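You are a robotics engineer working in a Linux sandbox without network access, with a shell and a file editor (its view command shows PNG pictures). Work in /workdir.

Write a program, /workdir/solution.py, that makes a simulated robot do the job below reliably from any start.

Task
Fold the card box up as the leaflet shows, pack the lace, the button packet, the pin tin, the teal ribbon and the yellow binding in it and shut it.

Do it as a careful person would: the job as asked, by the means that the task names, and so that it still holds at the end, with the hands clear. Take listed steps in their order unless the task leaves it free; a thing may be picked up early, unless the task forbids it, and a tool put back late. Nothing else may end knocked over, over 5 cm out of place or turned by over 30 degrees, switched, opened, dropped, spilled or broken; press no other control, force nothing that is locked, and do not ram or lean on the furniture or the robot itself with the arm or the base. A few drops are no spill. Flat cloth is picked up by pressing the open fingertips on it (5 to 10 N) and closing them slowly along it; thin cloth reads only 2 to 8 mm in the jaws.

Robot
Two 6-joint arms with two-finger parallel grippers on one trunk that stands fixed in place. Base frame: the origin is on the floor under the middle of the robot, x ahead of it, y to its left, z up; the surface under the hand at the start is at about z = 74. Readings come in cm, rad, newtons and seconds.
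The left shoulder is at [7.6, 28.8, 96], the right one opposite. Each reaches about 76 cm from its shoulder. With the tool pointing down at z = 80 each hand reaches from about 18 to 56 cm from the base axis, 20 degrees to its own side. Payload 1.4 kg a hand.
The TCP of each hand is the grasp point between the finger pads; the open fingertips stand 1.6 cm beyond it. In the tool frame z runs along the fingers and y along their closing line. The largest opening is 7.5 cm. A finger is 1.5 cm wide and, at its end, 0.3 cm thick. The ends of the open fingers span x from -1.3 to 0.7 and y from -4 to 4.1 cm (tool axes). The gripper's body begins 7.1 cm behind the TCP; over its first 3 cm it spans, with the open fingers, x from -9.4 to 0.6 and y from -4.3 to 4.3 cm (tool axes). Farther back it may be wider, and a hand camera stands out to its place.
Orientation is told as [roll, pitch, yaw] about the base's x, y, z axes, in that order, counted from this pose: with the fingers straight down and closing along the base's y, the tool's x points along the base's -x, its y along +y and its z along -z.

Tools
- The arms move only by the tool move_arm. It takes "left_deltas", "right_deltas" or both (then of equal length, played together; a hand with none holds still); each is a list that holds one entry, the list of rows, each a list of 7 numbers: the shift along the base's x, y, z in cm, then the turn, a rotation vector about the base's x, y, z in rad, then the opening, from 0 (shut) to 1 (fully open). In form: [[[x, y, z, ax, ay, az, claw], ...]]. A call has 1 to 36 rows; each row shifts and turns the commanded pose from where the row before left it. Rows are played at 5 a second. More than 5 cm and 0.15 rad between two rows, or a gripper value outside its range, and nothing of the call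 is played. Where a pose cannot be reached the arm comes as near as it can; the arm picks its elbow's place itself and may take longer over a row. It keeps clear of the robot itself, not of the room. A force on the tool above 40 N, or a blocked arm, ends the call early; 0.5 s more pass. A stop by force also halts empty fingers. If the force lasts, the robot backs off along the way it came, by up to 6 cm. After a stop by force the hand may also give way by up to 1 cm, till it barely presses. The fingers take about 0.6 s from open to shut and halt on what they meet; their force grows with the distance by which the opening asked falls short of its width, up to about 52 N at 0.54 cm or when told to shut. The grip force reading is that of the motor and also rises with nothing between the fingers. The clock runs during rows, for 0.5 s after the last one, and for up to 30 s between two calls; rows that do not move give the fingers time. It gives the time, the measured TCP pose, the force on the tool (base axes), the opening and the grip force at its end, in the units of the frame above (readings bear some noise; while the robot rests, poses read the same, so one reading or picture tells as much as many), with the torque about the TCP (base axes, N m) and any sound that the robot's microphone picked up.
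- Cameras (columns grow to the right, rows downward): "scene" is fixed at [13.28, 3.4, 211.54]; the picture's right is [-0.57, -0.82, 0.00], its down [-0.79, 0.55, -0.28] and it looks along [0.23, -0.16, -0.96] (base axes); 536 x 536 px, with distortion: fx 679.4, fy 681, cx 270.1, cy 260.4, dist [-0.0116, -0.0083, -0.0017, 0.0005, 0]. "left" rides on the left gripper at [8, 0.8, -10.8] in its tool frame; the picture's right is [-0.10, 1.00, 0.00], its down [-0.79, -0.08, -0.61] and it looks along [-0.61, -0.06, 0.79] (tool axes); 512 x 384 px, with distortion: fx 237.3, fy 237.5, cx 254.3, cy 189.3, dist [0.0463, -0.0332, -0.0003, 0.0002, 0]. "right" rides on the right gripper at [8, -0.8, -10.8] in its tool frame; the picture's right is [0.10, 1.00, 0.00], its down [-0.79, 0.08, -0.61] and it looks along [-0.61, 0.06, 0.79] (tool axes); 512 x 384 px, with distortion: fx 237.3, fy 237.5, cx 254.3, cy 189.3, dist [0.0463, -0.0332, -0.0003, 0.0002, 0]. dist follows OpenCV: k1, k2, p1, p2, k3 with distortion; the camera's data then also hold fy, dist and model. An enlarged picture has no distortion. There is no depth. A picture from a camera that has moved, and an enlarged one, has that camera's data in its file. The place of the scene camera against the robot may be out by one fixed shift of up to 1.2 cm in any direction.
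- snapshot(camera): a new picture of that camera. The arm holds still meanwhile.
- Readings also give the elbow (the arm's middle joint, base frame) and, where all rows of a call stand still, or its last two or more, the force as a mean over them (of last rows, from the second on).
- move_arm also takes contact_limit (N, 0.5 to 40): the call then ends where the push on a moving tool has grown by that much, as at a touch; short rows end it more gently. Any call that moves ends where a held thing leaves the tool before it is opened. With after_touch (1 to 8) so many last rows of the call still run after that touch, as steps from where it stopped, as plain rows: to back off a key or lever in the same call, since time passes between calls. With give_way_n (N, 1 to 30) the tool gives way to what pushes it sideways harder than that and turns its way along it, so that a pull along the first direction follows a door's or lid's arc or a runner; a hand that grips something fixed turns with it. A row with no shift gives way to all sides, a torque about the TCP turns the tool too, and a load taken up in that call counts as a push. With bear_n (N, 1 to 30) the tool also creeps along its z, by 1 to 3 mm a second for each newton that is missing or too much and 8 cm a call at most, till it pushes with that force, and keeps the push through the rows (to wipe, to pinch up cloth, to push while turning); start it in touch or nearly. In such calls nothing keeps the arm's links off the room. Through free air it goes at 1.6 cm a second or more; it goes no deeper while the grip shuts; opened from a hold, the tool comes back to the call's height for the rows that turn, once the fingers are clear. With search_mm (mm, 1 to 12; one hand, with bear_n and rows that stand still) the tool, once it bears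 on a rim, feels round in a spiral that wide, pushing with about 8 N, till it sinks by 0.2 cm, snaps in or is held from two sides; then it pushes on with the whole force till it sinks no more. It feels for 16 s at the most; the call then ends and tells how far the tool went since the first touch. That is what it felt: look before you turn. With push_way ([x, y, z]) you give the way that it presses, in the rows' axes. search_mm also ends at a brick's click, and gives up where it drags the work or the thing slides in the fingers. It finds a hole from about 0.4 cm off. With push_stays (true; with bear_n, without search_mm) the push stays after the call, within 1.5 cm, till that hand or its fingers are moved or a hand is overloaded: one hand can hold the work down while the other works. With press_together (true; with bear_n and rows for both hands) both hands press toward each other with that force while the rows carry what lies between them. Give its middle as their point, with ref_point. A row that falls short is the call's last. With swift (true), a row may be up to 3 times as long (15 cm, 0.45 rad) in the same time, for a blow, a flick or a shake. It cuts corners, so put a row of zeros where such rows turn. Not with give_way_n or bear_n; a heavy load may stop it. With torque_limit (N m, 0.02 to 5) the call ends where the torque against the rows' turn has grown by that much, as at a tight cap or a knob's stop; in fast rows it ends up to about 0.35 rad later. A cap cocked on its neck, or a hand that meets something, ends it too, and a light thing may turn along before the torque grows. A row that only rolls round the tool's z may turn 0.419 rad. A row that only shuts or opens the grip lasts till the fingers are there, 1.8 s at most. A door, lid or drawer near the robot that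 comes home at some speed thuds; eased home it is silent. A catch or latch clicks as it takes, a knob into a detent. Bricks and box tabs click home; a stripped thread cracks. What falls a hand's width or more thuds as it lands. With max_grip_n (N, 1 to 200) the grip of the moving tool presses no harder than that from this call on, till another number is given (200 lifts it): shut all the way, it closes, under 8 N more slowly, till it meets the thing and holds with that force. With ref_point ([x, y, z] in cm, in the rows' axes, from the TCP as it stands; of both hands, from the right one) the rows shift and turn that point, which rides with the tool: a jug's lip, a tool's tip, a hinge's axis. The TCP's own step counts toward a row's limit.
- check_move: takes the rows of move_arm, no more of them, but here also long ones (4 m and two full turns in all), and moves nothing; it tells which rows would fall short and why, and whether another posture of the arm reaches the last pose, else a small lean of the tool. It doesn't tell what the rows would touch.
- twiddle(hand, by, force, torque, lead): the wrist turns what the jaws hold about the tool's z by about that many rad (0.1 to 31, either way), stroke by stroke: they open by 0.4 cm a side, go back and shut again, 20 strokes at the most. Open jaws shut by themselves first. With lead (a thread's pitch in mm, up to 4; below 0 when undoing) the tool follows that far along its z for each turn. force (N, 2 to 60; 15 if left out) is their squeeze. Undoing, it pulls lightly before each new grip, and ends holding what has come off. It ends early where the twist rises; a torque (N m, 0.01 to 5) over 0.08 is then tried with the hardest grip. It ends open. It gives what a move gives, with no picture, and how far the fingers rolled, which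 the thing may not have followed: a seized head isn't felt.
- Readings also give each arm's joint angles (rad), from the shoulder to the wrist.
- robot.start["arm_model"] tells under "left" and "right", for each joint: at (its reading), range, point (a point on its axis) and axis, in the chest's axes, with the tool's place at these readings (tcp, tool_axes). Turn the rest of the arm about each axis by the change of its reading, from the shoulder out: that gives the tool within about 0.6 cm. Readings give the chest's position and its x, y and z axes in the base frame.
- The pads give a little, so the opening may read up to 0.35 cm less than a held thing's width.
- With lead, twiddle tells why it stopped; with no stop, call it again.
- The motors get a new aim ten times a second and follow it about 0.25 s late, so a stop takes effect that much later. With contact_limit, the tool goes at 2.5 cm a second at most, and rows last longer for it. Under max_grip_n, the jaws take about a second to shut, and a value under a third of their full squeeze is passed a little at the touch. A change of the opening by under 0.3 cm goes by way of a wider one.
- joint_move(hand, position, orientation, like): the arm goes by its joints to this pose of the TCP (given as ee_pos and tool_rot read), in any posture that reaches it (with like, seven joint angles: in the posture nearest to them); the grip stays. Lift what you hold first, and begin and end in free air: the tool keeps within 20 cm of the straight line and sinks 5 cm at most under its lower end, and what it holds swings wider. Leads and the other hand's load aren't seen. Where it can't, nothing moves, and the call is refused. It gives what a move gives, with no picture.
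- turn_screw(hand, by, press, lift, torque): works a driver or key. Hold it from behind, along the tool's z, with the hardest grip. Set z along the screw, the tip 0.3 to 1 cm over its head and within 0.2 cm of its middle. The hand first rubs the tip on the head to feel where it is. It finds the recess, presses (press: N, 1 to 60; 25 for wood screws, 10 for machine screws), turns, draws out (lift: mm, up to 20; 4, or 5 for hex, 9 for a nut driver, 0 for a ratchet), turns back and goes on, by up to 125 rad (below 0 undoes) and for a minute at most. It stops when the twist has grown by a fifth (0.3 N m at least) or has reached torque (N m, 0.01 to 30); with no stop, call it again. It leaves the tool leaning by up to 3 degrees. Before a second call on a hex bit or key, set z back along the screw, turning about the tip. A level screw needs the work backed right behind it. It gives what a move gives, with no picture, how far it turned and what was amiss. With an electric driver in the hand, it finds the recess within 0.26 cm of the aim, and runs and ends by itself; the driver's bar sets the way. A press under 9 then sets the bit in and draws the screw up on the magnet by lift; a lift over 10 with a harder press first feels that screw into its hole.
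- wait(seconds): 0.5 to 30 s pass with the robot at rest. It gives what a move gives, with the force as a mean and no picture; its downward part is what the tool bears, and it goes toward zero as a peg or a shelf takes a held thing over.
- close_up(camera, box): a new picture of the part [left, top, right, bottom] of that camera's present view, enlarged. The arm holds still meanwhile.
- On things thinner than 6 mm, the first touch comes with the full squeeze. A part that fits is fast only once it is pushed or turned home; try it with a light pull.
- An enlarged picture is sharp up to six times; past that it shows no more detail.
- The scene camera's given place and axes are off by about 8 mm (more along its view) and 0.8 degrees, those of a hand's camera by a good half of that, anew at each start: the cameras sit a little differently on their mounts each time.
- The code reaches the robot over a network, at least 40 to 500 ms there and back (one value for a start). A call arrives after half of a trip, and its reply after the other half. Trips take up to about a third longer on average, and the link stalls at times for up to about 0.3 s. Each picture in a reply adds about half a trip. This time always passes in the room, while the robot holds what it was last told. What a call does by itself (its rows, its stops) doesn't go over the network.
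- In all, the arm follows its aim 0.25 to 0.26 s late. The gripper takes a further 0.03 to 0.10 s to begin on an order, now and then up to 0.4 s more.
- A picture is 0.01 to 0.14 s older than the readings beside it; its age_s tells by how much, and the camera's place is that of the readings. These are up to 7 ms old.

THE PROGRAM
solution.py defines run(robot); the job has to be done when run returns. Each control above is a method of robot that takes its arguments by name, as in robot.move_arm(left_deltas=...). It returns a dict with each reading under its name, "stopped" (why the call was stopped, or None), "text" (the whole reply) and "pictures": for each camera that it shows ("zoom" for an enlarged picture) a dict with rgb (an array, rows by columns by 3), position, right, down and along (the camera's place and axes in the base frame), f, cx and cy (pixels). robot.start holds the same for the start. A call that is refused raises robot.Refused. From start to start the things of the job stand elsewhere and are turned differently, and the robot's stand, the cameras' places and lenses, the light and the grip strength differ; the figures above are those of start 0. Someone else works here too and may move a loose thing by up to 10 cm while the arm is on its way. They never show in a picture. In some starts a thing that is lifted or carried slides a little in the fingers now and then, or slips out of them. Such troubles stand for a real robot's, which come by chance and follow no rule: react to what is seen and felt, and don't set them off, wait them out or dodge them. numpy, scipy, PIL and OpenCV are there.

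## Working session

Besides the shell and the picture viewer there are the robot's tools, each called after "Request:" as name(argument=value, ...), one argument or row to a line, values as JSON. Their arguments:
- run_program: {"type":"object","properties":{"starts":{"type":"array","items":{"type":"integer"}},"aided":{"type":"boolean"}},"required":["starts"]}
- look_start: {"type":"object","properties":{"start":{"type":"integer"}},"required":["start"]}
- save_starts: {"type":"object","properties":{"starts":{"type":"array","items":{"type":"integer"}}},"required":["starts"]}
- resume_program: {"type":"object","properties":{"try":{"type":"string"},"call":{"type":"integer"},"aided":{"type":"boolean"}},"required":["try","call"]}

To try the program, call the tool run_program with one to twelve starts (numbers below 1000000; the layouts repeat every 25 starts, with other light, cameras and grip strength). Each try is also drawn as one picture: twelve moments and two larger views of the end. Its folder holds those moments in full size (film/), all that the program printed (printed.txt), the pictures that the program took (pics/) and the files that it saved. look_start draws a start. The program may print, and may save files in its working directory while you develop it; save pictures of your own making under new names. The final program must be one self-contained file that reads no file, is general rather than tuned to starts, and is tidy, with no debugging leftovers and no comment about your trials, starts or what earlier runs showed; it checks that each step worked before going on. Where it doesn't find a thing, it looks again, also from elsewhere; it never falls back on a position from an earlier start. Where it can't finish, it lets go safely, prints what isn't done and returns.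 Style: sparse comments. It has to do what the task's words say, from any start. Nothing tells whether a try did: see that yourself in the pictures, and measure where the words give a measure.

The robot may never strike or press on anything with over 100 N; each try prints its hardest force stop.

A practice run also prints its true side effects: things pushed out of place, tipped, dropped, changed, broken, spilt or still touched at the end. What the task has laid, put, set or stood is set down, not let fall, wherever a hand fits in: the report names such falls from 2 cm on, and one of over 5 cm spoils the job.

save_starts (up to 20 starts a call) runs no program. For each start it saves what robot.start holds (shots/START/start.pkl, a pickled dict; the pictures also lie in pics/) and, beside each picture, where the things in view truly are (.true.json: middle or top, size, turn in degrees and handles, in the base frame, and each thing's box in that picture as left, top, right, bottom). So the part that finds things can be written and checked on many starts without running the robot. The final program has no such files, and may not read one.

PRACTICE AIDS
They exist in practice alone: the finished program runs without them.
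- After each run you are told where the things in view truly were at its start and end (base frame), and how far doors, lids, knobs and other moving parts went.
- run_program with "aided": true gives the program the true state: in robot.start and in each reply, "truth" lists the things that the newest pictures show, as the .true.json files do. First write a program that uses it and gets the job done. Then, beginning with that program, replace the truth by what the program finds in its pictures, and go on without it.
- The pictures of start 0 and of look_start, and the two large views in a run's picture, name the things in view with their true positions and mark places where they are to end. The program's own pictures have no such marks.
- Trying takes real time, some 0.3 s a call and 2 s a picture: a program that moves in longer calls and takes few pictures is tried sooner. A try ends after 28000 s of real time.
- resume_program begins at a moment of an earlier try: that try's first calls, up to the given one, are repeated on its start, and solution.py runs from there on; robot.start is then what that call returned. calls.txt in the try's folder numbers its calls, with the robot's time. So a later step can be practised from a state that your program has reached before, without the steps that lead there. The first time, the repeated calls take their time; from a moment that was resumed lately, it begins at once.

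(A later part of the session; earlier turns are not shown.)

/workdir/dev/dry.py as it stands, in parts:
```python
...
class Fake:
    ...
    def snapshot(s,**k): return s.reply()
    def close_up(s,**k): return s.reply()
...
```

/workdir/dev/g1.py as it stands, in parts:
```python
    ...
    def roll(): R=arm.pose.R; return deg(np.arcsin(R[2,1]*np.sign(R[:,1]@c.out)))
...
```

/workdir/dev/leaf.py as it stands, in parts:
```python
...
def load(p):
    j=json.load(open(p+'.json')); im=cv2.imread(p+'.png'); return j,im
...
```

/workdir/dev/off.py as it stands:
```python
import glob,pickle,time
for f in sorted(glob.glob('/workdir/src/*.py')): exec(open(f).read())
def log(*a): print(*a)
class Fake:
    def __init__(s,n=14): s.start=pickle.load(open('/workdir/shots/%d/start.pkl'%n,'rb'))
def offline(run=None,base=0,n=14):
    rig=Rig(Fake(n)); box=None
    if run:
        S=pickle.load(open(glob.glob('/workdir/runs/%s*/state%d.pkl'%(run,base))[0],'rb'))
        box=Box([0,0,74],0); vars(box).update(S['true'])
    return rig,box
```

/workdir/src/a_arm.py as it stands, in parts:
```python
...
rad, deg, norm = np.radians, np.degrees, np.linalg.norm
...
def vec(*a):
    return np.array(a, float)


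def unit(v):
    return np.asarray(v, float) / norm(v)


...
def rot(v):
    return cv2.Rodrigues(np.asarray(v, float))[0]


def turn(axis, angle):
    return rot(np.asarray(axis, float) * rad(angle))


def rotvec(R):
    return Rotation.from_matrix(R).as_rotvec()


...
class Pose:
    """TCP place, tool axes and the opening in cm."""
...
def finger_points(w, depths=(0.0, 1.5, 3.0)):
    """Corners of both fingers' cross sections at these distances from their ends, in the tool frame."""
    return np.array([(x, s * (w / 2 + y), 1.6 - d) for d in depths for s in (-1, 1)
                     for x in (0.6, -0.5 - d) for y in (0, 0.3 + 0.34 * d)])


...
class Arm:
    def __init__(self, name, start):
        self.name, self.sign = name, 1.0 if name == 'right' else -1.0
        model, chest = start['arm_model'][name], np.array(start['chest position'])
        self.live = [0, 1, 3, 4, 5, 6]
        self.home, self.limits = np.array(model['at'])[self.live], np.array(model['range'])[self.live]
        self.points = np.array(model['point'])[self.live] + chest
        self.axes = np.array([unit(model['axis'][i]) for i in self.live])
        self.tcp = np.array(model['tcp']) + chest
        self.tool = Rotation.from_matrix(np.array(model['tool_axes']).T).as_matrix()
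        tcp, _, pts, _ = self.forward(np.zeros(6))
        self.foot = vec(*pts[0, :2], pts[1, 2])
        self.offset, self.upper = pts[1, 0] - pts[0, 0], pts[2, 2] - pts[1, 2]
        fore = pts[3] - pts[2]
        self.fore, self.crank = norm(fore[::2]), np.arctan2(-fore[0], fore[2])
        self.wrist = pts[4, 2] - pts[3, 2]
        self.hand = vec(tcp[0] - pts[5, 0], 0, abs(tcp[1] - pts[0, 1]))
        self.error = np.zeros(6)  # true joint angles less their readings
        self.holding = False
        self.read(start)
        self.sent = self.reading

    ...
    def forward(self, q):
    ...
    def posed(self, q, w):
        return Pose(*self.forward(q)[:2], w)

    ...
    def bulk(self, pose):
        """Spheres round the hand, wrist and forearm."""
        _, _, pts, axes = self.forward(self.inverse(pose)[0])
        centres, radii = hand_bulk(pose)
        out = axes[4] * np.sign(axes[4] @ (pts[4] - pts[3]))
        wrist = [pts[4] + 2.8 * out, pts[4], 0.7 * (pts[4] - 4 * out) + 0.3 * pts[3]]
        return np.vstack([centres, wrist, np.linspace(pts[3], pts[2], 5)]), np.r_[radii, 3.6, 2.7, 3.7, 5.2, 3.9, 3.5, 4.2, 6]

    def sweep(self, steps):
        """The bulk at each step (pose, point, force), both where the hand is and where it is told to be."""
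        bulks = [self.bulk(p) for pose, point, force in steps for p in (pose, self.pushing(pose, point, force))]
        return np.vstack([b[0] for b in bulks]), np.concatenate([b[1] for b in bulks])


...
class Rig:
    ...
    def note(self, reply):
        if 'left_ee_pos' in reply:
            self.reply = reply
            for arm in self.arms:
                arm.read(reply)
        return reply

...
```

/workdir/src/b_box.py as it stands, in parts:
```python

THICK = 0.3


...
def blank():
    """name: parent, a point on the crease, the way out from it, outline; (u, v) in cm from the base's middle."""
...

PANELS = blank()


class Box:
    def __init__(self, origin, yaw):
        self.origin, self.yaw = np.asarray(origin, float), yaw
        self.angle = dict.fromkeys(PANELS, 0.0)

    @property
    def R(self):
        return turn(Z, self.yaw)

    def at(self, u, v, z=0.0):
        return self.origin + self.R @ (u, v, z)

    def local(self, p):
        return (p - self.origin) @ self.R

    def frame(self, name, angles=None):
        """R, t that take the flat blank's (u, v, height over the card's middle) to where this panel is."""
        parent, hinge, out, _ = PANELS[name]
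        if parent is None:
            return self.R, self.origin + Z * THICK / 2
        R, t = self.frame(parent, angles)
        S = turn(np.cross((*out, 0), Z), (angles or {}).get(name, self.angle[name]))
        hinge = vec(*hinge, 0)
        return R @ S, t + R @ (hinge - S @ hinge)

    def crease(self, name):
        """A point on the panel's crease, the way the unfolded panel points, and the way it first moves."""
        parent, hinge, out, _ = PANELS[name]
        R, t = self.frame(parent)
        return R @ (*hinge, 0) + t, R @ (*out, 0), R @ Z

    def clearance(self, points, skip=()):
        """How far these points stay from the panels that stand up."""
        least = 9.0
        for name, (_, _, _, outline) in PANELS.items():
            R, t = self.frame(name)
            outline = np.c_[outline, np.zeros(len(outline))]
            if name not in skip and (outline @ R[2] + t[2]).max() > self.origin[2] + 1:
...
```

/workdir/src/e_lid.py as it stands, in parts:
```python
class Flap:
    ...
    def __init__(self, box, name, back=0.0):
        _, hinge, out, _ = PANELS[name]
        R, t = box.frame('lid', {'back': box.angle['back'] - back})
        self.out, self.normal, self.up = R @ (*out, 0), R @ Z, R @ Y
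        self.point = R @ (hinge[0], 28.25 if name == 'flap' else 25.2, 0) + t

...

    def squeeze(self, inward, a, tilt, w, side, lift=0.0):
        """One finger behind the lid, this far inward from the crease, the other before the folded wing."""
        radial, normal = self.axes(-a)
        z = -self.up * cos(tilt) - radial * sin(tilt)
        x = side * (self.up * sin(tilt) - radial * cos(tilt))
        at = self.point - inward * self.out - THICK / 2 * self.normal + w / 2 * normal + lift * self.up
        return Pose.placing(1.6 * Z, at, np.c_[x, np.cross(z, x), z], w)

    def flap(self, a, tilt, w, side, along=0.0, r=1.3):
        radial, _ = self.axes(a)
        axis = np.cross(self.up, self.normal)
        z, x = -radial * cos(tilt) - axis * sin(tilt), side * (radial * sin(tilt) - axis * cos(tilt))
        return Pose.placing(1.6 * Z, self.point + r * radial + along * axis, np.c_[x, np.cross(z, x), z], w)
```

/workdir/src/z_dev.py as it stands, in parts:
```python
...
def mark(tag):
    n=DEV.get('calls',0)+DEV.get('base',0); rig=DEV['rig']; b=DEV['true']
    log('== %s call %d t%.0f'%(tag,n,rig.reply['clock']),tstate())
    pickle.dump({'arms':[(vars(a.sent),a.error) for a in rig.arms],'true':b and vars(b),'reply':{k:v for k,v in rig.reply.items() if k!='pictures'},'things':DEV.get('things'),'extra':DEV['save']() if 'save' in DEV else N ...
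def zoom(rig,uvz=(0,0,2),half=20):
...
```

```bash
cd /workdir; python3 - <<'E'
import re
s=open('src/b_box.py').read()
old=s[s.index("PANELS = blank()"):]
new='''PANELS = blank()
OUTLINES = [np.c_[panel[3], np.zeros(len(panel[3]))] for panel in PANELS.values()]
BOUNDS = np.array([(outline.min(0), outline.max(0)) for outline in OUTLINES])


def cut_edges(step=0.5):
    """Points along the blank's cut edges: panel number, place, outward normal, and whether open table lies beside it."""
    found, polygons = [], [outline[:, :2].astype('f4') for outline in OUTLINES]
    for k, outline in enumerate(OUTLINES):
        for a, b in zip(outline, np.roll(outline, -1, 0)):
            normal = np.sign(cv2.contourArea(polygons[k], True)) * unit(np.cross(b - a, Z))
            n = int(norm(b - a) / step) + 1
            for p in a + (np.arange(n)[:, None] + 0.5) / n * (b - a):
                clear = [all(cv2.pointPolygonTest(other, tuple(p[:2] + d * normal[:2]), False) < 0 for other in polygons) for d in (0.1, 0.3, 0.6, 1)]
                if clear[0]:
                    found.append((k, p, normal, all(clear)))
    return map(np.array, zip(*found))


EDGE_PANEL, EDGE_POINT, EDGE_NORMAL, EDGE_OPEN = cut_edges()


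class Box:
    def __init__(self, origin, yaw, angle=None):
        self.origin, self.yaw = vec(*origin[:2], TABLE), yaw
        self.angle = dict(angle or dict.fromkeys(PANELS, 0.0))

    def changed(self, steps):
        """A copy with these amounts added to x, y, yaw or the panels' angles."""
        return Box(self.origin + (steps.get('x', 0), steps.get('y', 0), 0), self.yaw + steps.get('yaw', 0),
                   {name: a + steps.get(name, 0) for name, a in self.angle.items()})

    @property
    def R(self):
        return turn(Z, self.yaw)

    def at(self, u, v, z=0.0):
        return self.origin + self.R @ (u, v, z)

    def local(self, p):
        return (p - self.origin) @ self.R

    def frames(self):
        """For each panel, R and t that take the flat blank's (u, v, height over the card's middle) to where it is."""
        frames = {'base': (self.R, self.origin + Z * THICK / 2)}
        for name, (parent, hinge, out, _) in PANELS.items():
            if parent:
                (R, t), hinge = frames[parent], vec(*hinge, 0)
                S = R @ turn((out[1], -out[0], 0), self.angle[name])
                frames[name] = S, t + (R - S) @ hinge
        return frames

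    def corners(self):
        return np.vstack([outline @ R.T + t for outline, (R, t) in zip(OUTLINES, self.frames().values())])

    def crease(self, name):
        """A point on the panel's crease, the way the unfolded panel points, and the way it first moves."""
        parent, hinge, out, _ = PANELS[name]
        R, t = self.frames()[parent]
        return R @ (*hinge, 0) + t, R @ (*out, 0), R @ Z

    def clearance(self, points, skip=(), above=1.0):
        """How far these points stay from the panels that reach up this high."""
        least = 99.0
        for (name, (R, t)), outline, bounds in zip(self.frames().items(), OUTLINES, BOUNDS):
            if name not in skip and (outline @ R[2] + t[2]).max() > TABLE + above:
                p = (points - t) @ R
                least = min(least, norm(p - np.clip(p, *bounds), axis=-1).min())
        return least
'''
s=s.replace(old,new).replace("THICK = 0.3\n","TABLE, THICK = 74.0, 0.3\n")
open('src/b_box.py','w').write(s)
s=open('src/e_lid.py').read()
s=s.replace("box.frame('lid', {'back': box.angle['back'] - back})","box.changed({'back': -back}).frames()['lid']")
a=s.index("    def squeeze"); b=s.index("    def flap(")
open('src/e_lid.py','w').write(s[:a]+s[b:])
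E
cat > src/c_see.py <<'E'


CARD_TINT = vec(0.18, 0.365)  # log(R/G), log(G/B), against the table's
PLAN = np.dstack([*np.meshgrid(np.arange(8, 92, 0.5), np.arange(-72, 72, 0.5), indexing='ij'), np.full((168, 288), TABLE)])


def sample(image, pixels):
    pixels = pixels.astype('f4')
    return cv2.remap(image, pixels[..., 0], pixels[..., 1], cv2.INTER_LINEAR, borderValue=0)


def fill(image, pixels, value=1):
    hull = cv2.convexHull(np.round(np.clip(pixels, -2e4, 2e4) * 16).astype('i4'))
    cv2.fillConvexPoly(image, hull, value, shift=4)
    return image


def solve(residuals, x, rounds):
    """Robust Gauss-Newton steps; gives the solution and its information matrix."""
    for _ in range(rounds):
        r = residuals(x)
        J = np.array([(residuals(x + 1e-4 * e) - r) / 1e-4 for e in np.eye(len(x))])
        weighted = J / (1 + r * r / 4)
        x = x - np.linalg.solve(weighted @ J.T, weighted @ r)
    return x, weighted @ J.T


def climb(score, state, moves, sizes):
    """Pattern search: `state.changed(move times size)` is kept wherever it scores better."""
    best = score(state)
    for size in sizes:
        for move in moves:
            for sign in (size, -size):
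                before = best
                while (value := score(tried := state.changed({k: sign * v for k, v in move.items()}))) > best:
                    best, state = value, tried
                if best > before:
                    break
    return state


class View:
    """An undistorted picture, its camera's pose, and maps of what its pixels show."""

    def __init__(self, picture, pose, rig):
        self.pose, self.f, self.c = pose, vec(picture['f'], picture.get('fy', picture['f'])), vec(picture['cx'], picture['cy'])
        K, dist = np.array([[self.f[0], 0, self.c[0]], [0, self.f[1], self.c[1]], [0, 0, 1]]), vec(*picture.get('dist', np.zeros(5)))
        self.rgb = cv2.GaussianBlur(cv2.undistort(picture['rgb'].astype('f4'), K, dist), (0, 0), 0.6) + 6
        self.free = (cv2.undistort(np.ones(self.rgb.shape[:2], 'f4'), K, dist) > 0.99).astype('u1')
        for arm in rig.arms:
            for shape in arm.shapes(pose.p):
                if ((shape - pose.p) @ pose.R[:, 2]).min() > 1:
                    fill(self.free, self.project(shape), 0)
        self.free = cv2.erode(self.free, np.ones((7, 7)), borderValue=0).astype('f4')
        self.tint = -np.diff(np.log(self.rgb), axis=2)

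    def table_colour(self):
        top = self.plan(np.dstack([self.tint, self.rgb[..., 1], self.free]))[(np.abs(PLAN[..., :2] - (46, 0)) < (13, 55)).all(2)]
        return np.median(top[(top[:, 3] > 0.99) & (top[:, :2].sum(1) < 0.27) & (np.abs(top[:, 2] - 130) < 60), :3], 0)

    def balance(self, table):
        self.tint -= table[:2]
        self.light = self.rgb[..., 1] / table[2]
        warmth = self.tint @ (CARD_TINT / (CARD_TINT @ CARD_TINT))
        other = (norm(self.tint - warmth[..., None] * CARD_TINT, axis=2) > 0.25) | (warmth > 2.4)
        self.card = (np.clip((warmth - 0.62) / 0.25, -1, 1) * ~other * self.free).astype('f4')

    def project(self, points, pose=None):
        d = (points - (pose or self.pose).p) @ (pose or self.pose).R
        return d[..., :2] / np.maximum(d[..., 2:], 0.1) * self.f + self.c

    def plan(self, image, height=0.0):
        return sample(image, self.project(PLAN + height * Z))

    def outline_fit(self, box):
        """The camera's pose that lays the flat blank's outline on the picture's, a pivot, and the pose's covariance about it."""
        N = EDGE_NORMAL[EDGE_OPEN] @ box.R.T
        P = EDGE_POINT[EDGE_OPEN] @ box.R.T + box.origin
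        P[:, 2] += np.where(((self.pose.p - P) * N).sum(1) > 0, 0.2, THICK)
        pivot = P[np.argsort(norm(P - self.pose.p, axis=1))[:150]].mean(0)
        warm, x = self.rgb[..., 0] - self.rgb[..., 2], np.zeros(6)

        def camera(x):
            return Pose(pivot + x[:3] + rot(x[3:]) @ (self.pose.p - pivot), rot(x[3:]) @ self.pose.R)
        for reach, noise in ((30, 10), (24, 6), (16, 4), (10, 2.5), (6, 1.5), (4, 1), (4, 0.7)):
            pixels, beside = self.project(P, camera(x)), self.project(P + 0.05 * np.cross(N, Z), camera(x))
            n = (beside - pixels)[:, ::-1] * (-1, 1)
            n *= (np.sign(((self.project(P + 0.05 * N, camera(x)) - pixels) * n).sum(1)) / (norm(n, axis=1) + 1e-9))[:, None]
            s = np.arange(-reach - 3, reach + 3.1, 0.5)
            card, tone = (sample(image, pixels[:, None] + s[:, None] * n[:, None]) for image in (self.card, warm))
            drop, s = np.maximum(0, tone[:, 4:-8] - tone[:, 8:-4]) / np.maximum(tone[:, :-12], 15), s[6:-6]
            merit = drop * np.maximum(0, card[:, :-12]) * np.maximum(0, -card[:, 12:]) * np.exp(-(s / reach) ** 2 / 2)
            weight = drop ** 2 * (np.abs(s - s[merit.argmax(1), None]) < 1.6) + 1e-9
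            seen, ok = sample(self.free, pixels[None])[0] > 0.99, merit.max(1) > 0.12
            target = pixels + (weight @ s / weight.sum(1))[:, None] * n

            def misses(x):
                return ((self.project(P[ok], camera(x)) - target[ok]) * n[ok]).sum(1)
            x, information = solve(lambda x: np.r_[misses(x) / noise, x / np.repeat((1, 0.05), 3)], x, 2)
        if (np.abs(misses(x)) < 1.5).sum() > max(50, 0.6 * seen.sum()):
            return camera(x), pivot, 25 * np.linalg.inv(information) + np.diag(np.repeat((0.1, 0.004), 3) ** 2)


def search(views, box, yaws):
    """The box at the place and turn, anywhere on the table, where its shape covers most card."""
    plans, best = [view.plan(view.card, THICK) for view in views], (-np.inf, box)
    for yaw in yaws:
        turned, total = Box(box.origin, yaw, box.angle), 0
        for view, plan in zip(views, plans):
            shape = np.zeros((161, 161), 'f4')
            for outline, (R, t) in zip(OUTLINES, turned.frames().values()):
                rays = outline @ R.T + t - view.pose.p
                fill(shape, 80 + 2 * (view.pose.p + rays * (TABLE + THICK - view.pose.p[2]) / rays[:, 2:] - box.origin)[:, 1::-1])
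            total = total + cv2.filter2D(plan, -1, shape, borderType=cv2.BORDER_CONSTANT)
        if total.max() > best[0]:
            best = total.max(), Box(PLAN.reshape(-1, 3)[total.argmax()], yaw, box.angle)
    return best[1]


class Eyes:
    """Takes pictures, and learns from the flat blank how the cameras sit and what the joints' readings are off by."""

    def __init__(self, rig):
        self.rig, self.colour, self.overview = rig, {}, rig.robot.start['pictures']['scene']
        self.mounts = dict.fromkeys(('scene', 'left', 'right'), np.zeros(6))
        self.sightings, self.touches, self.places = [], [], []

    def camera(self, name, picture, q):
        p, R = vec(*picture['position']), Rotation.from_matrix(np.c_[picture['right'], picture['down'], picture['along']]).as_matrix()
        if name != 'scene':
            arm = getattr(self.rig, name)
            read, true = arm.posed(q, 0), arm.posed(q + arm.error, 0)
            p, R = true.at((p - read.p) @ read.R), true.R @ read.R.T @ R
        return Pose(p + R @ self.mounts[name][:3], R @ rot(self.mounts[name][3:]))

    def develop(self, name, picture):
        source = name, {k: v for k, v in picture.items() if k != 'rgb'}, None if name == 'scene' else getattr(self.rig, name).q
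        view = View(picture, self.camera(*source), self.rig)
        if name not in self.colour:
            self.colour[name] = view.table_colour()
        view.balance(self.colour[name])
        view.source = source
        return view

    def view(self, name):
        return self.develop(name, self.rig.note(self.rig.robot.snapshot(camera=name))['pictures'][name])

    def zoom(self, points):
        """The scene camera's picture of these points, enlarged."""
        whole = self.develop('scene', self.overview)
        pixels, size = whole.project(points), vec(*whole.free.shape[::-1])
        half = np.clip(0.56 * np.ptp(pixels, axis=0).max() + 8, 45, size.min() / 2)
        middle = np.clip((pixels.min(0) + pixels.max(0)) / 2, half, size - half)
        reply = self.rig.robot.close_up(camera='scene', box=[int(a) for a in (*(middle - half), *(middle + half))])
        return self.develop('scene', self.rig.note(reply)['pictures']['zoom'])

    def sight(self, view, box):
        """Notes where the view's camera stands against the blank, which lies about as `box` says."""
        fit = view.outline_fit(box) or view.outline_fit(box := search([view], box, box.yaw + np.arange(-12, 13, 3)))
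        if fit:
            pose, pivot, covariance = fit
            whiten = np.linalg.inv(np.linalg.cholesky(covariance)) @ np.kron(np.eye(2), box.R)
            self.sightings.append((view.source, len(self.places) - 1, box.R.T @ pose.R, box.local(pivot), (pivot - pose.p) @ pose.R, whiten))
            self.adjust()
        return bool(fit)

    def adjust(self):
        def take(x):
            self.rig.left.error, self.rig.right.error, *mounts = x[:30].reshape(5, 6)
            self.mounts, self.places = dict(zip(self.mounts, mounts)), [Box(p[:2], p[2]) for p in x[30:].reshape(-1, 3)]

        def residuals(x):
            take(x)
            out = [x[:30] / spread, [(arm.posed(q + arm.error, 0).at(point)[2] - TABLE - THICK) / 0.1 for arm, q, point in self.touches]]
            for source, place, R, pivot, seen_at, whiten in self.sightings:
                pose, box = self.camera(*source), self.places[place]
                out.append(whiten @ np.r_[box.local(pose.at(seen_at)) - pivot, rotvec(box.R.T @ pose.R @ R.T)])
            return np.concatenate([*out, (x - start)[30:] / 10])
        spread = np.r_[[0.03, 0.03, 0.03, 0.06, 0.06, 0.06] * 2, np.repeat((2, 0.03, 0.6, 0.012, 0.6, 0.012), 3)]
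        start = np.r_[self.rig.left.error, self.rig.right.error, np.ravel([*self.mounts.values()]),
                      np.ravel([(*box.origin[:2], box.yaw) for box in self.places])]
        take(solve(residuals, start, 4)[0])
E
python3 - <<'E'
s=open('/workdir/src/a_arm.py').read()
s=s.replace('''    def sweep(self, steps):''','''    def shapes(self, eye):
        """Point sets whose hulls cover the arm in a picture taken from the eye."""
        pose, joints = self.pose, self.forward(self.q)[2]
        centres, radii = self.bulk(pose)
        ball = np.array([unit(p) for p in itertools.product((-1, 0, 1), repeat=3) if any(p)])
        fingers = pose.at(np.vstack([finger_points(pose.w + 0.2, (-0.2, 3, 6.5, 8.7)), finger_points(pose.w - 0.3, (0, 8.7))]))
        shapes = [fingers[side * (fingers - pose.p) @ pose.R[:, 1] > -0.2] for side in (-1, 1)]
        shapes.append(pose.at(list(itertools.product((-9.6, 0.8), (-4.6, 4.6), (-6.9, -12)))))
        if norm(eye - centres[17]) > 5:
            links = ((centres[17], 2, centres[15], 2), (pose.at((-4.6, 0, -10)), 5, joints[4], 6), (joints[4], 6, joints[3], 6),
                     (joints[3], 5.5, joints[2], 6.5), (joints[2], 6.5, joints[1], 6.5), (joints[1], 7.5, self.foot - 10 * Z, 7.5))
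            shapes += [np.vstack([a + r * ball, b + s * ball]) for a, r, b, s in links]
        return shapes

    def sweep(self, steps):''')
open('/workdir/src/a_arm.py','w').write(s)
E
cat > /tmp/t1.py <<'E'
import sys,json; sys.path.insert(0,'dev')
from off import *
ims=[]
for s in range(20):
    rig=Rig(Fake(s)); st=rig.robot.start; eyes=Eyes(rig); T={}
    for c in ('scene','left','right'):
        for t in json.load(open('shots/%d/pics/000_%s.true.json'%(s,c)))['things']: T[t['name']]=t
    t0=time.time(); v=eyes.develop('scene',st['pictures']['scene']); box=search([v],Box((45,0),0),range(-180,180,4)); t1=time.time()
    eyes.places.append(box); ok=[eyes.sight(v,box)]; vs=[v]
    for n in ('left','right'):
        v=eyes.develop(n,st['pictures'][n]); ok.append(eyes.sight(v,eyes.places[-1])); vs.append(v)
    b=eyes.places[-1]; tr=T['card box']
    print(s,ok,box.origin[:2]-tr['centre'][:2],box.yaw-tr['yaw'],'->',b.origin[:2]-tr['centre'][:2],'%.1f'%(b.yaw-tr['yaw']),deg(rig.left.error),deg(rig.right.error),'%.1f %.1f'%(t1-t0,time.time()-t1))
    if s in (0,3,11,16,19):
        row=[]
        for v in vs:
            im=np.clip(v.rgb*(.55+.45*v.free[...,None]),0,255); im[...,1]+=50*(v.card>0); im=np.clip(im,0,255).astype('u1')
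            for q in v.project(EDGE_POINT@b.R.T+b.origin+.3*Z,eyes.camera(*v.source)): cv2.circle(im,tuple(np.clip(q,-999,999).astype(int).tolist()),1,(255,0,0),-1)
            row.append(cv2.resize(im,(int(im.shape[1]*384/im.shape[0]),384)))
        ims.append(np.hstack(row))
cv2.imwrite('/tmp/a.png',np.vstack(ims)[...,::-1])
E
python3 /tmp/t1.py
```

```text
0 [True, True, True] [-0.7  0.3] 1.0 -> [0.64 0.02] -0.4 [-0.65 -0.03 -0.02 -0.58 -1.55  1.94] [ 0.19 -0.16  0.02 -0.83 -0.88 -0.84] 0.4 0.3
1 [True, True, True] [-0.5  1.4] 0.0 -> [ 0.1  -0.23] -0.5 [ 1.47 -0.41 -0.24  0.5   3.26 -2.39] [ 0.39 -0.07 -0.05  1.01 -1.21  1.08] 0.4 0.3
2 [True, True, True] [-0.7  0.4] 2.0 -> [0.3 0.5] -0.2 [ 0.28 -0.04  0.07  1.11  3.42 -0.19] [ 0.   -0.05 -0.17 -1.21 -1.39  0.4 ] 0.4 0.3
3 [True, True, True] [ 1.3 -3.2] -1.0 -> [0.39 0.04] 0.4 [-0.51 -0.06  0.03  0.44  0.42  2.23] [-0.04 -0.31 -0.38 -1.19 -1.42 -0.17] 0.4 0.3
4 [True, True, True] [-2.2 -1.1] -1.0 -> [ 0.85 -0.14] -0.1 [-0.14  0.24 -0.25 -1.99 -0.42 -0.85] [ 0.21 -0.48  0.   -1.54 -1.17 -3.29] 0.4 0.3
5 [True, True, True] [-0.2 -0.2] -1.0 -> [0.91 0.41] 0.3 [ 0.32 -0.11  0.07 -0.08  0.08  0.02] [ 0.64 -0.02 -0.11 -1.94 -1.91  0.06] 0.4 0.4
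6 [True, True, True] [0.3 1.8] 0.0 -> [-0.24 -0.36] -0.4 [-0.98 -0.13 -0.32  0.97 -0.35  1.74] [-0.13  0.95  0.73 -2.45 -1.3  -0.3 ] 0.4 0.4
7 [True, True, True] [-1.   1.4] 1.0 -> [ 1.25 -0.16] 0.9 [ 0.   -0.17 -0.22 -0.1   0.39 -0.3 ] [-0.   -0.34 -0.2  -3.14  0.51  0.65] 0.6 0.3
8 [True, True, True] [-1.1 -1.3] 1.0 -> [-0.58  0.21] 0.3 [ 0.33  0.15  0.42  2.39  0.32 -0.31] [-0.2  -0.28  0.02  2.32 -1.84  2.93] 0.4 0.3
9 [True, True, True] [-1.8 -0.6] -2.0 -> [ 0.03 -0.25] 1.0 [ 0.28 -0.14 -0.22  5.07 -1.33  1.34] [ 0.76 -0.79 -0.08 -1.45 -0.05 -0.28] 0.4 0.3
10 [True, True, True] [-1.8 -0.6] 1.0 -> [-0.7  -0.26] -0.6 [ 0.82 -0.14 -0.21  0.8   0.81 -1.52] [ 0.88  0.14  0.54  3.34  1.13 -2.82] 0.4 0.4
11 [True, True, True] [-0.1 -0.3] 0.0 -> [ 0.15 -0.58] 0.8 [ 0.92 -0.09 -0.34  0.12  1.18 -1.04] [ 0.22  0.57  0.21 -1.32  2.41  1.58] 0.5 0.3
12 [True, True, True] [1.1 0.2] 3.0 -> [ 0.42 -0.17] 0.4 [ 0.09 -0.72 -0.31 -1.82 -1.27 -0.25] [ 0.04 -0.1  -0.32  1.19 -0.98  1.37] 0.4 0.3
13 [True, True, True] [-4.3  3.8] -1.0 -> [-0.38  0.01] 0.6 [-0.03  1.18  0.62 -0.    3.71 -0.24] [ 0.33 -0.2   0.31  0.67 -0.27 -0.38] 0.4 0.3
14 [True, True, True] [-0.1 -0.4] 2.0 -> [ 0.65 -0.42] -0.4 [-0.79 -0.57 -0.25 -0.46 -0.06  4.9 ] [-0.32 -0.13 -0.11  0.34  1.72  0.34] 0.4 0.3
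15 [True, True, True] [ 1.  -0.3] 0.0 -> [-1.39 -0.16] -0.1 [-0.23  0.1   0.22  0.25  0.08  3.03] [-0.09  0.7   0.73  2.17 -1.74  5.27] 0.4 0.3
16 [True, True, True] [ 0.7 -3.6] -2.0 -> [-1.02 -1.47] -0.9 [ 0.33  0.04  0.25  1.61 -0.57  1.07] [-0.37  0.98  0.63  2.61  0.52  3.54] 0.4 0.3
17 [True, True, True] [1.  0.9] -5.0 -> [-0.37 -0.18] -0.7 [-0.41  0.03  0.28  0.61  1.62  1.21] [-0.76  0.79  0.4  -0.25  0.24  1.98] 0.4 0.3
18 [True, True, True] [-0.3  0.9] -1.0 -> [0.27 0.47] 0.3 [-0.1  -0.22 -0.04  0.11  2.47 -0.34] [ 0.1  -0.67 -0.45 -1.41 -1.12 -1.25] 0.4 0.3
19 [False, False, False] [11.4 82.3] 107.0 -> [11.4 82.3] 107.0 [0. 0. 0. 0. 0. 0.] [0. 0. 0. 0. 0. 0.] 0.4 0.2
```

View /tmp/a.png

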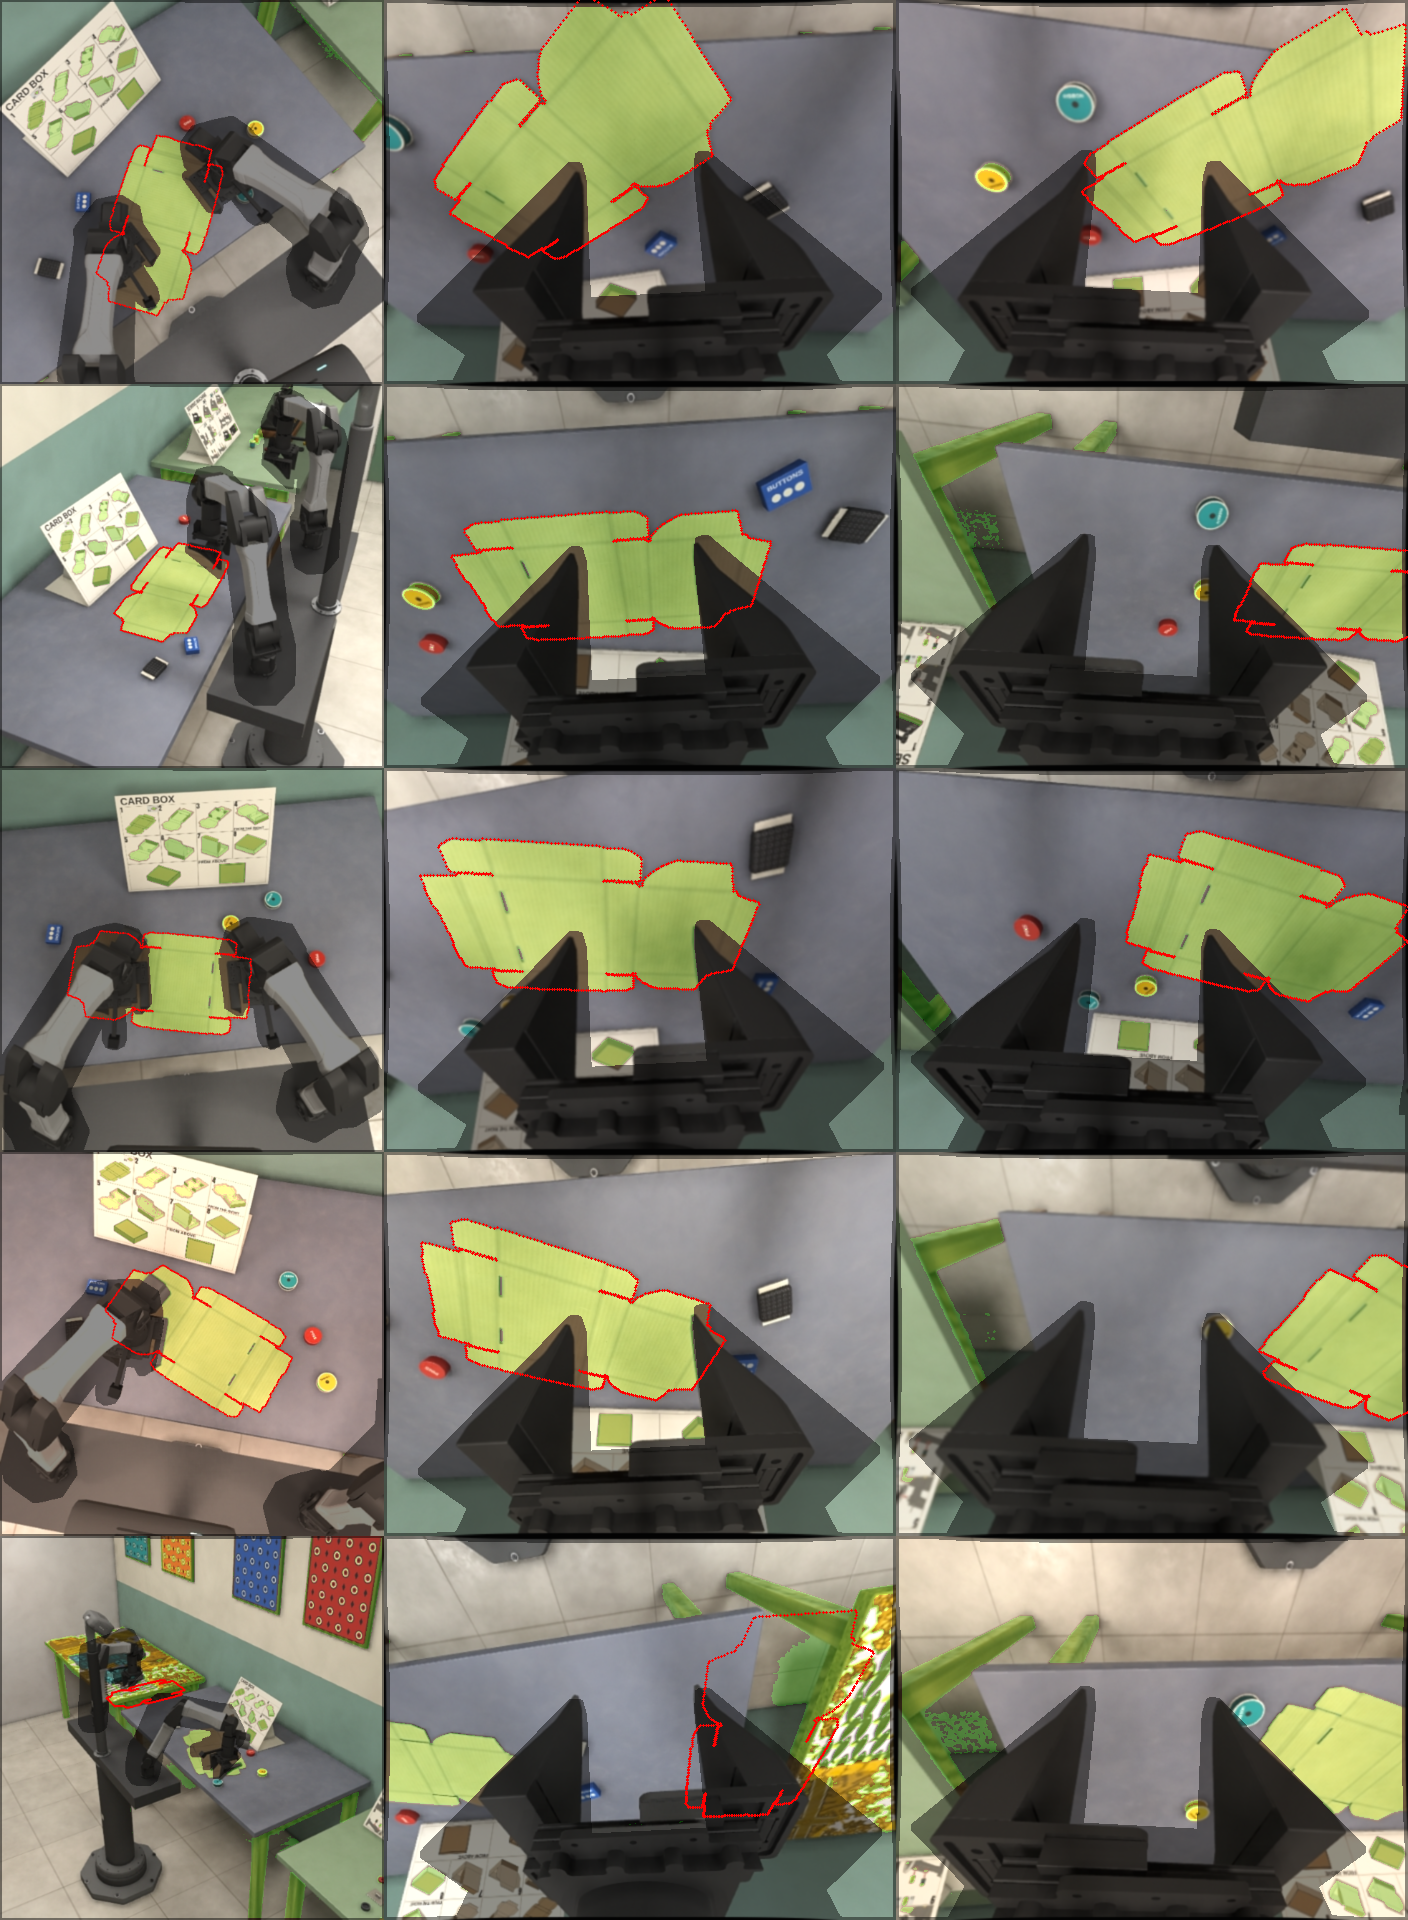

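```bash
cd /workdir; grep -h "heard" runs/065_start14/log.txt runs/079_start14/log.txt | head -3; cat runs/065_start14/log.txt | tail -42 | cut -c1-150; cat runs/060_start14/log.txt | grep -E "pair|==|stand" | cut -c1-170; head -5 runs/079_start14/calls.txt | cut -c1-200
```

```text
NOTE ['heard: click, click']
  . r tip [-5.11 -9.05  7.89] F [0.02 1.2  0.5 ] w4.97 lag0.02 0.6 (39.1 -7.5 2) nW87 fW84 nF89 fF89 F84 T4 I3
  . r tip [-5.1  -6.31  8.2 ] F [ 0.21  5.56 -1.47] w5.93 lag0.08 2.3 (39.1 -7.5 2 tilt(3, 74.5)) nW87 fW84 nF101 fF96 F91 T22 I12
  . r tip [-5.14 -5.98  7.04] F [ 0.06  6.04 -2.48] w5.93 lag0.08 2.5 (39.1 -7.5 2) nW87 fW84 nF104 fF97 F91 T37 I12
  . r tip [-5.16 -5.25  5.85] F [-0.1   5.27 -4.2 ] w5.97 lag0.06 1.9 (39.1 -7.5 2) nW87 fW84 nF105 fF99 F91 T63 I12
  . r tip [-5.18 -5.2   5.25] F [-0.    5.5  -9.45] w5.98 lag0.07 1.8 (39.1 -7.5 2) nW87 fW85 nF104 fF99 F91 T65 I24
  . r tip [-5.19 -5.21  4.6 ] F [  0.16   6.69 -15.96] w5.97 lag0.09 2.6 (39.1 -7.5 2) nW87 fW86 nF102 fF98 F91 T62 I43
== level call 265 t554 (39.1 -7.5 2) nW87 fW86 nF102 fF98 nB85 fB80 F91 T62 I43 nw1? fw1?
  . r tip [-5.13 -4.67  1.85] F [ 0.19 -0.96 -3.83] w5.19 lag0.04 1.2 (39.1 -7.5 2) nW90 fW90 nF90 fF90 F89 T97 I40
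  . r tip [-5.04 -5.45  1.31] F [ 0.1  -1.81 -4.28] w4.50 lag0.05 1.6 (39.1 -7.5 2) nW90 fW90 nF90 fF90 F89 T98 I50
  . r tip [-5.07 -6.11  0.96] F [-0.04 -2.28 -4.47] w4.24 lag0.06 1.8 (39.1 -7.5 2) nW90 fW90 nF90 fF90 F89 T98 I60
== down call 268 t558 (39.1 -7.5 2) nW90 fW90 nF90 fF90 nB85 fB80 F89 T98 I60 nw1? fw1?
squeeze r tip [-5.12 -7.76  1.17] F [ 0.14  0.09 -0.3 ] w0.84 lag0.01 0.1 (39.1 -7.6 2) nW88 fW88 nF90 fF90 F90 T71 I109
== squeezed call 269 t559 (39.1 -7.6 2) nW88 fW88 nF90 fF90 nB85 fB80 F90 T71 I109 nw1? fw1?
eased r tip [-5.1  -7.75  1.14] F [ 0.11  0.06 -0.1 ] w0.90 lag0.01 0.1 (39.1 -7.6 2) nW88 fW88 nF90 fF90 F90 T72 I109
12.6
lean 12 r tip [-5.41 -7.96  1.28] F [ 0.31  0.34 -0.3 ] w0.91 lag0.01 0.4 (39.1 -7.6 2) nW88 fW88 nF90 fF90 F90 T72 I108
   body [ 5.64 -7.92  7.49] axis [-0.22 -0.01 -0.98]
lean 20 r tip [-5.54 -7.98  1.41] F [ 0.46  0.37 -0.53] w0.91 lag0.01 0.5 (39.1 -7.6 2) nW88 fW88 nF90 fF90 F90 T72 I108
   body [ 6.3  -7.99  5.94] axis [-0.36 -0.01 -0.93]
NOTE ['heard: click, click']
lean 24 r tip [-5.61 -7.95  1.48] F [-0.76  1.56 -1.4 ] w0.91 lag0.04 0.7 (39.5 -7.9 4) nW89 fW89 nF90 fF90 F90 T80 I100
   body [ 6.4  -7.87  5.53] axis [-0.4  -0.02 -0.92]
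== leaned call 273 t565 (39.5 -7.9 4) nW89 fW89 nF90 fF90 nB85 fB80 F90 T80 I100 nw1? fw1?
push 8 r tip [ 6.38 -7.83  5.43] F [ 0.4   0.58 -9.7 ] w0.93 lag0.05 2.2 (39.5 -7.9 4) nW89 fW89 nF90 fF90 F90 T80 I100
push 14 r tip [ 6.35 -7.85  5.34] F [  0.47   0.64 -15.4 ] w0.93 lag0.08 3.5 (39.5 -7.9 4) nW89 fW89 nF90 fF90 F90 T80 I100
push 20 r tip [ 6.37 -7.84  5.22] F [  0.33   0.58 -20.86] w0.93 lag0.11 4.8 (39.5 -7.9 4) nW89 fW89 nF90 fF90 F90 T81 I99
push 26 r tip [ 6.22 -7.87  5.01] F [  0.41   0.56 -26.21] w0.95 lag0.14 6.1 (39.5 -7.9 4) nW89 fW89 nF90 fF90 F90 T82 I98
push 32 r tip [ 6.02 -7.88  4.49] F [  0.     0.31 -30.17] w0.95 lag0.15 7.1 (39.5 -7.9 4) nW89 fW89 nF90 fF90 F90 T84 I97
== pushed call 279 t570 (39.5 -7.9 4) nW89 fW89 nF90 fF90 nB85 fB80 F90 T84 I96 nw1? fw1?
off r tip [-5.67 -7.82  1.48] F [-0.62  1.28 -1.31] w0.93 lag0.03 0.6 (39.5 -7.9 4) nW89 fW89 nF90 fF90 F90 T85 I96
open r tip [-5.61 -7.71  1.5 ] F [-0.74  1.09 -1.47] w2.54 lag0.03 0.5 (39.5 -7.9 4) nW89 fW89 nF90 fF90 F89 T85 I94
NOTE ['2.59 times; it has an f, cx and cy of its own']
== opened call 283 t575 (39.5 -7.9 4) nW89 fW89 nF90 fF90 nB85 fB80 F89 T85 I94 nw1? fw1?
pair left [0, 0, 15] hold [-4.22 -5.98  1.98] [-0.12  0.21 -0.97] room 4.8 merit 6.1
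== far back ear call 177 t373 (39.0 -7.5 2) nW76 fW77 nF54 fF55 nB53? fB81 nw1? fw1?
pair left [0, 0, 15] hold [-0.  -6.   1.9] [ 0.  0. -1.] room 4.5 merit 5.0
== near back ear call 189 t405 (39.0 -7.5 2) nW72? fW77 nF54 fF55 nB88 fB81 nw1? fw1?
pair right [0, 0, 15] hold [0.39 6.   1.95] [ 0.   -0.24 -0.97] room 4.5 merit 6.7
== near front ear call 200 t435 (39.0 -7.5 2) nW74 fW77 nF84 fF55? nB88 fB81 nw1? fw1?
pair right [0, 0, 0] hold [-4.48  3.92  1.89] [ 0.16 -0.18 -0.97] room 4.1 merit 5.7
== far front ear call 211 t459 (39.0 -7.5 2) nW74 fW73 nF84 fF79 nB88 fB81? nw1? fw1?
pair left  hold [ -2.4  -10.23   1.93] [-0.09  0.22 -0.97] room 5.7 merit 5.8
== front loose call 226 t487 (39.1 -7.5 2) nW89 fW73 nF84 fF78 nB85 fB81? F6 nw1? fw1?
pair right [-1.5, 1, 10, 10, 38] hold [2.38 7.42 1.9 ] [ 0.03 -0.47 -0.88] room 6.0 merit 6.0
== raised call 248 t521 (39.1 -7.5 2) nW89? fW74 nF84? fF79 nB85 fB81 F46 T1 I1 nw1? fw1?
stand near wall 3.0
stand r tip [-9.03 -4.18  3.67] F [ 3.31 -0.53 -1.02] w3.48 lag0.05 2.1 (39.1 -7.5 2) nW92 fW74 nF88 fF79? F45 T1 I1
stand far wall 2.17097642199061
stand r tip [ 8.89 -4.47  3.05] F [-3.35 -0.67  1.86] w3.51 lag0.07 2.2 (39.1 -7.5 2) nW89? fW92 nF86? fF88 F44 T1 I1
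== stood call 257 t542 (39.1 -7.5 2) nW89? fW86 nF86? fF83 nB85 fB80 F44 T1 I1 nw1? fw1?
1 0.1 s snapshot
2 2.8 s move_arm
3 6.3 s move_arm
4 6.4 s snapshot
5 8.5 s move_arm
```

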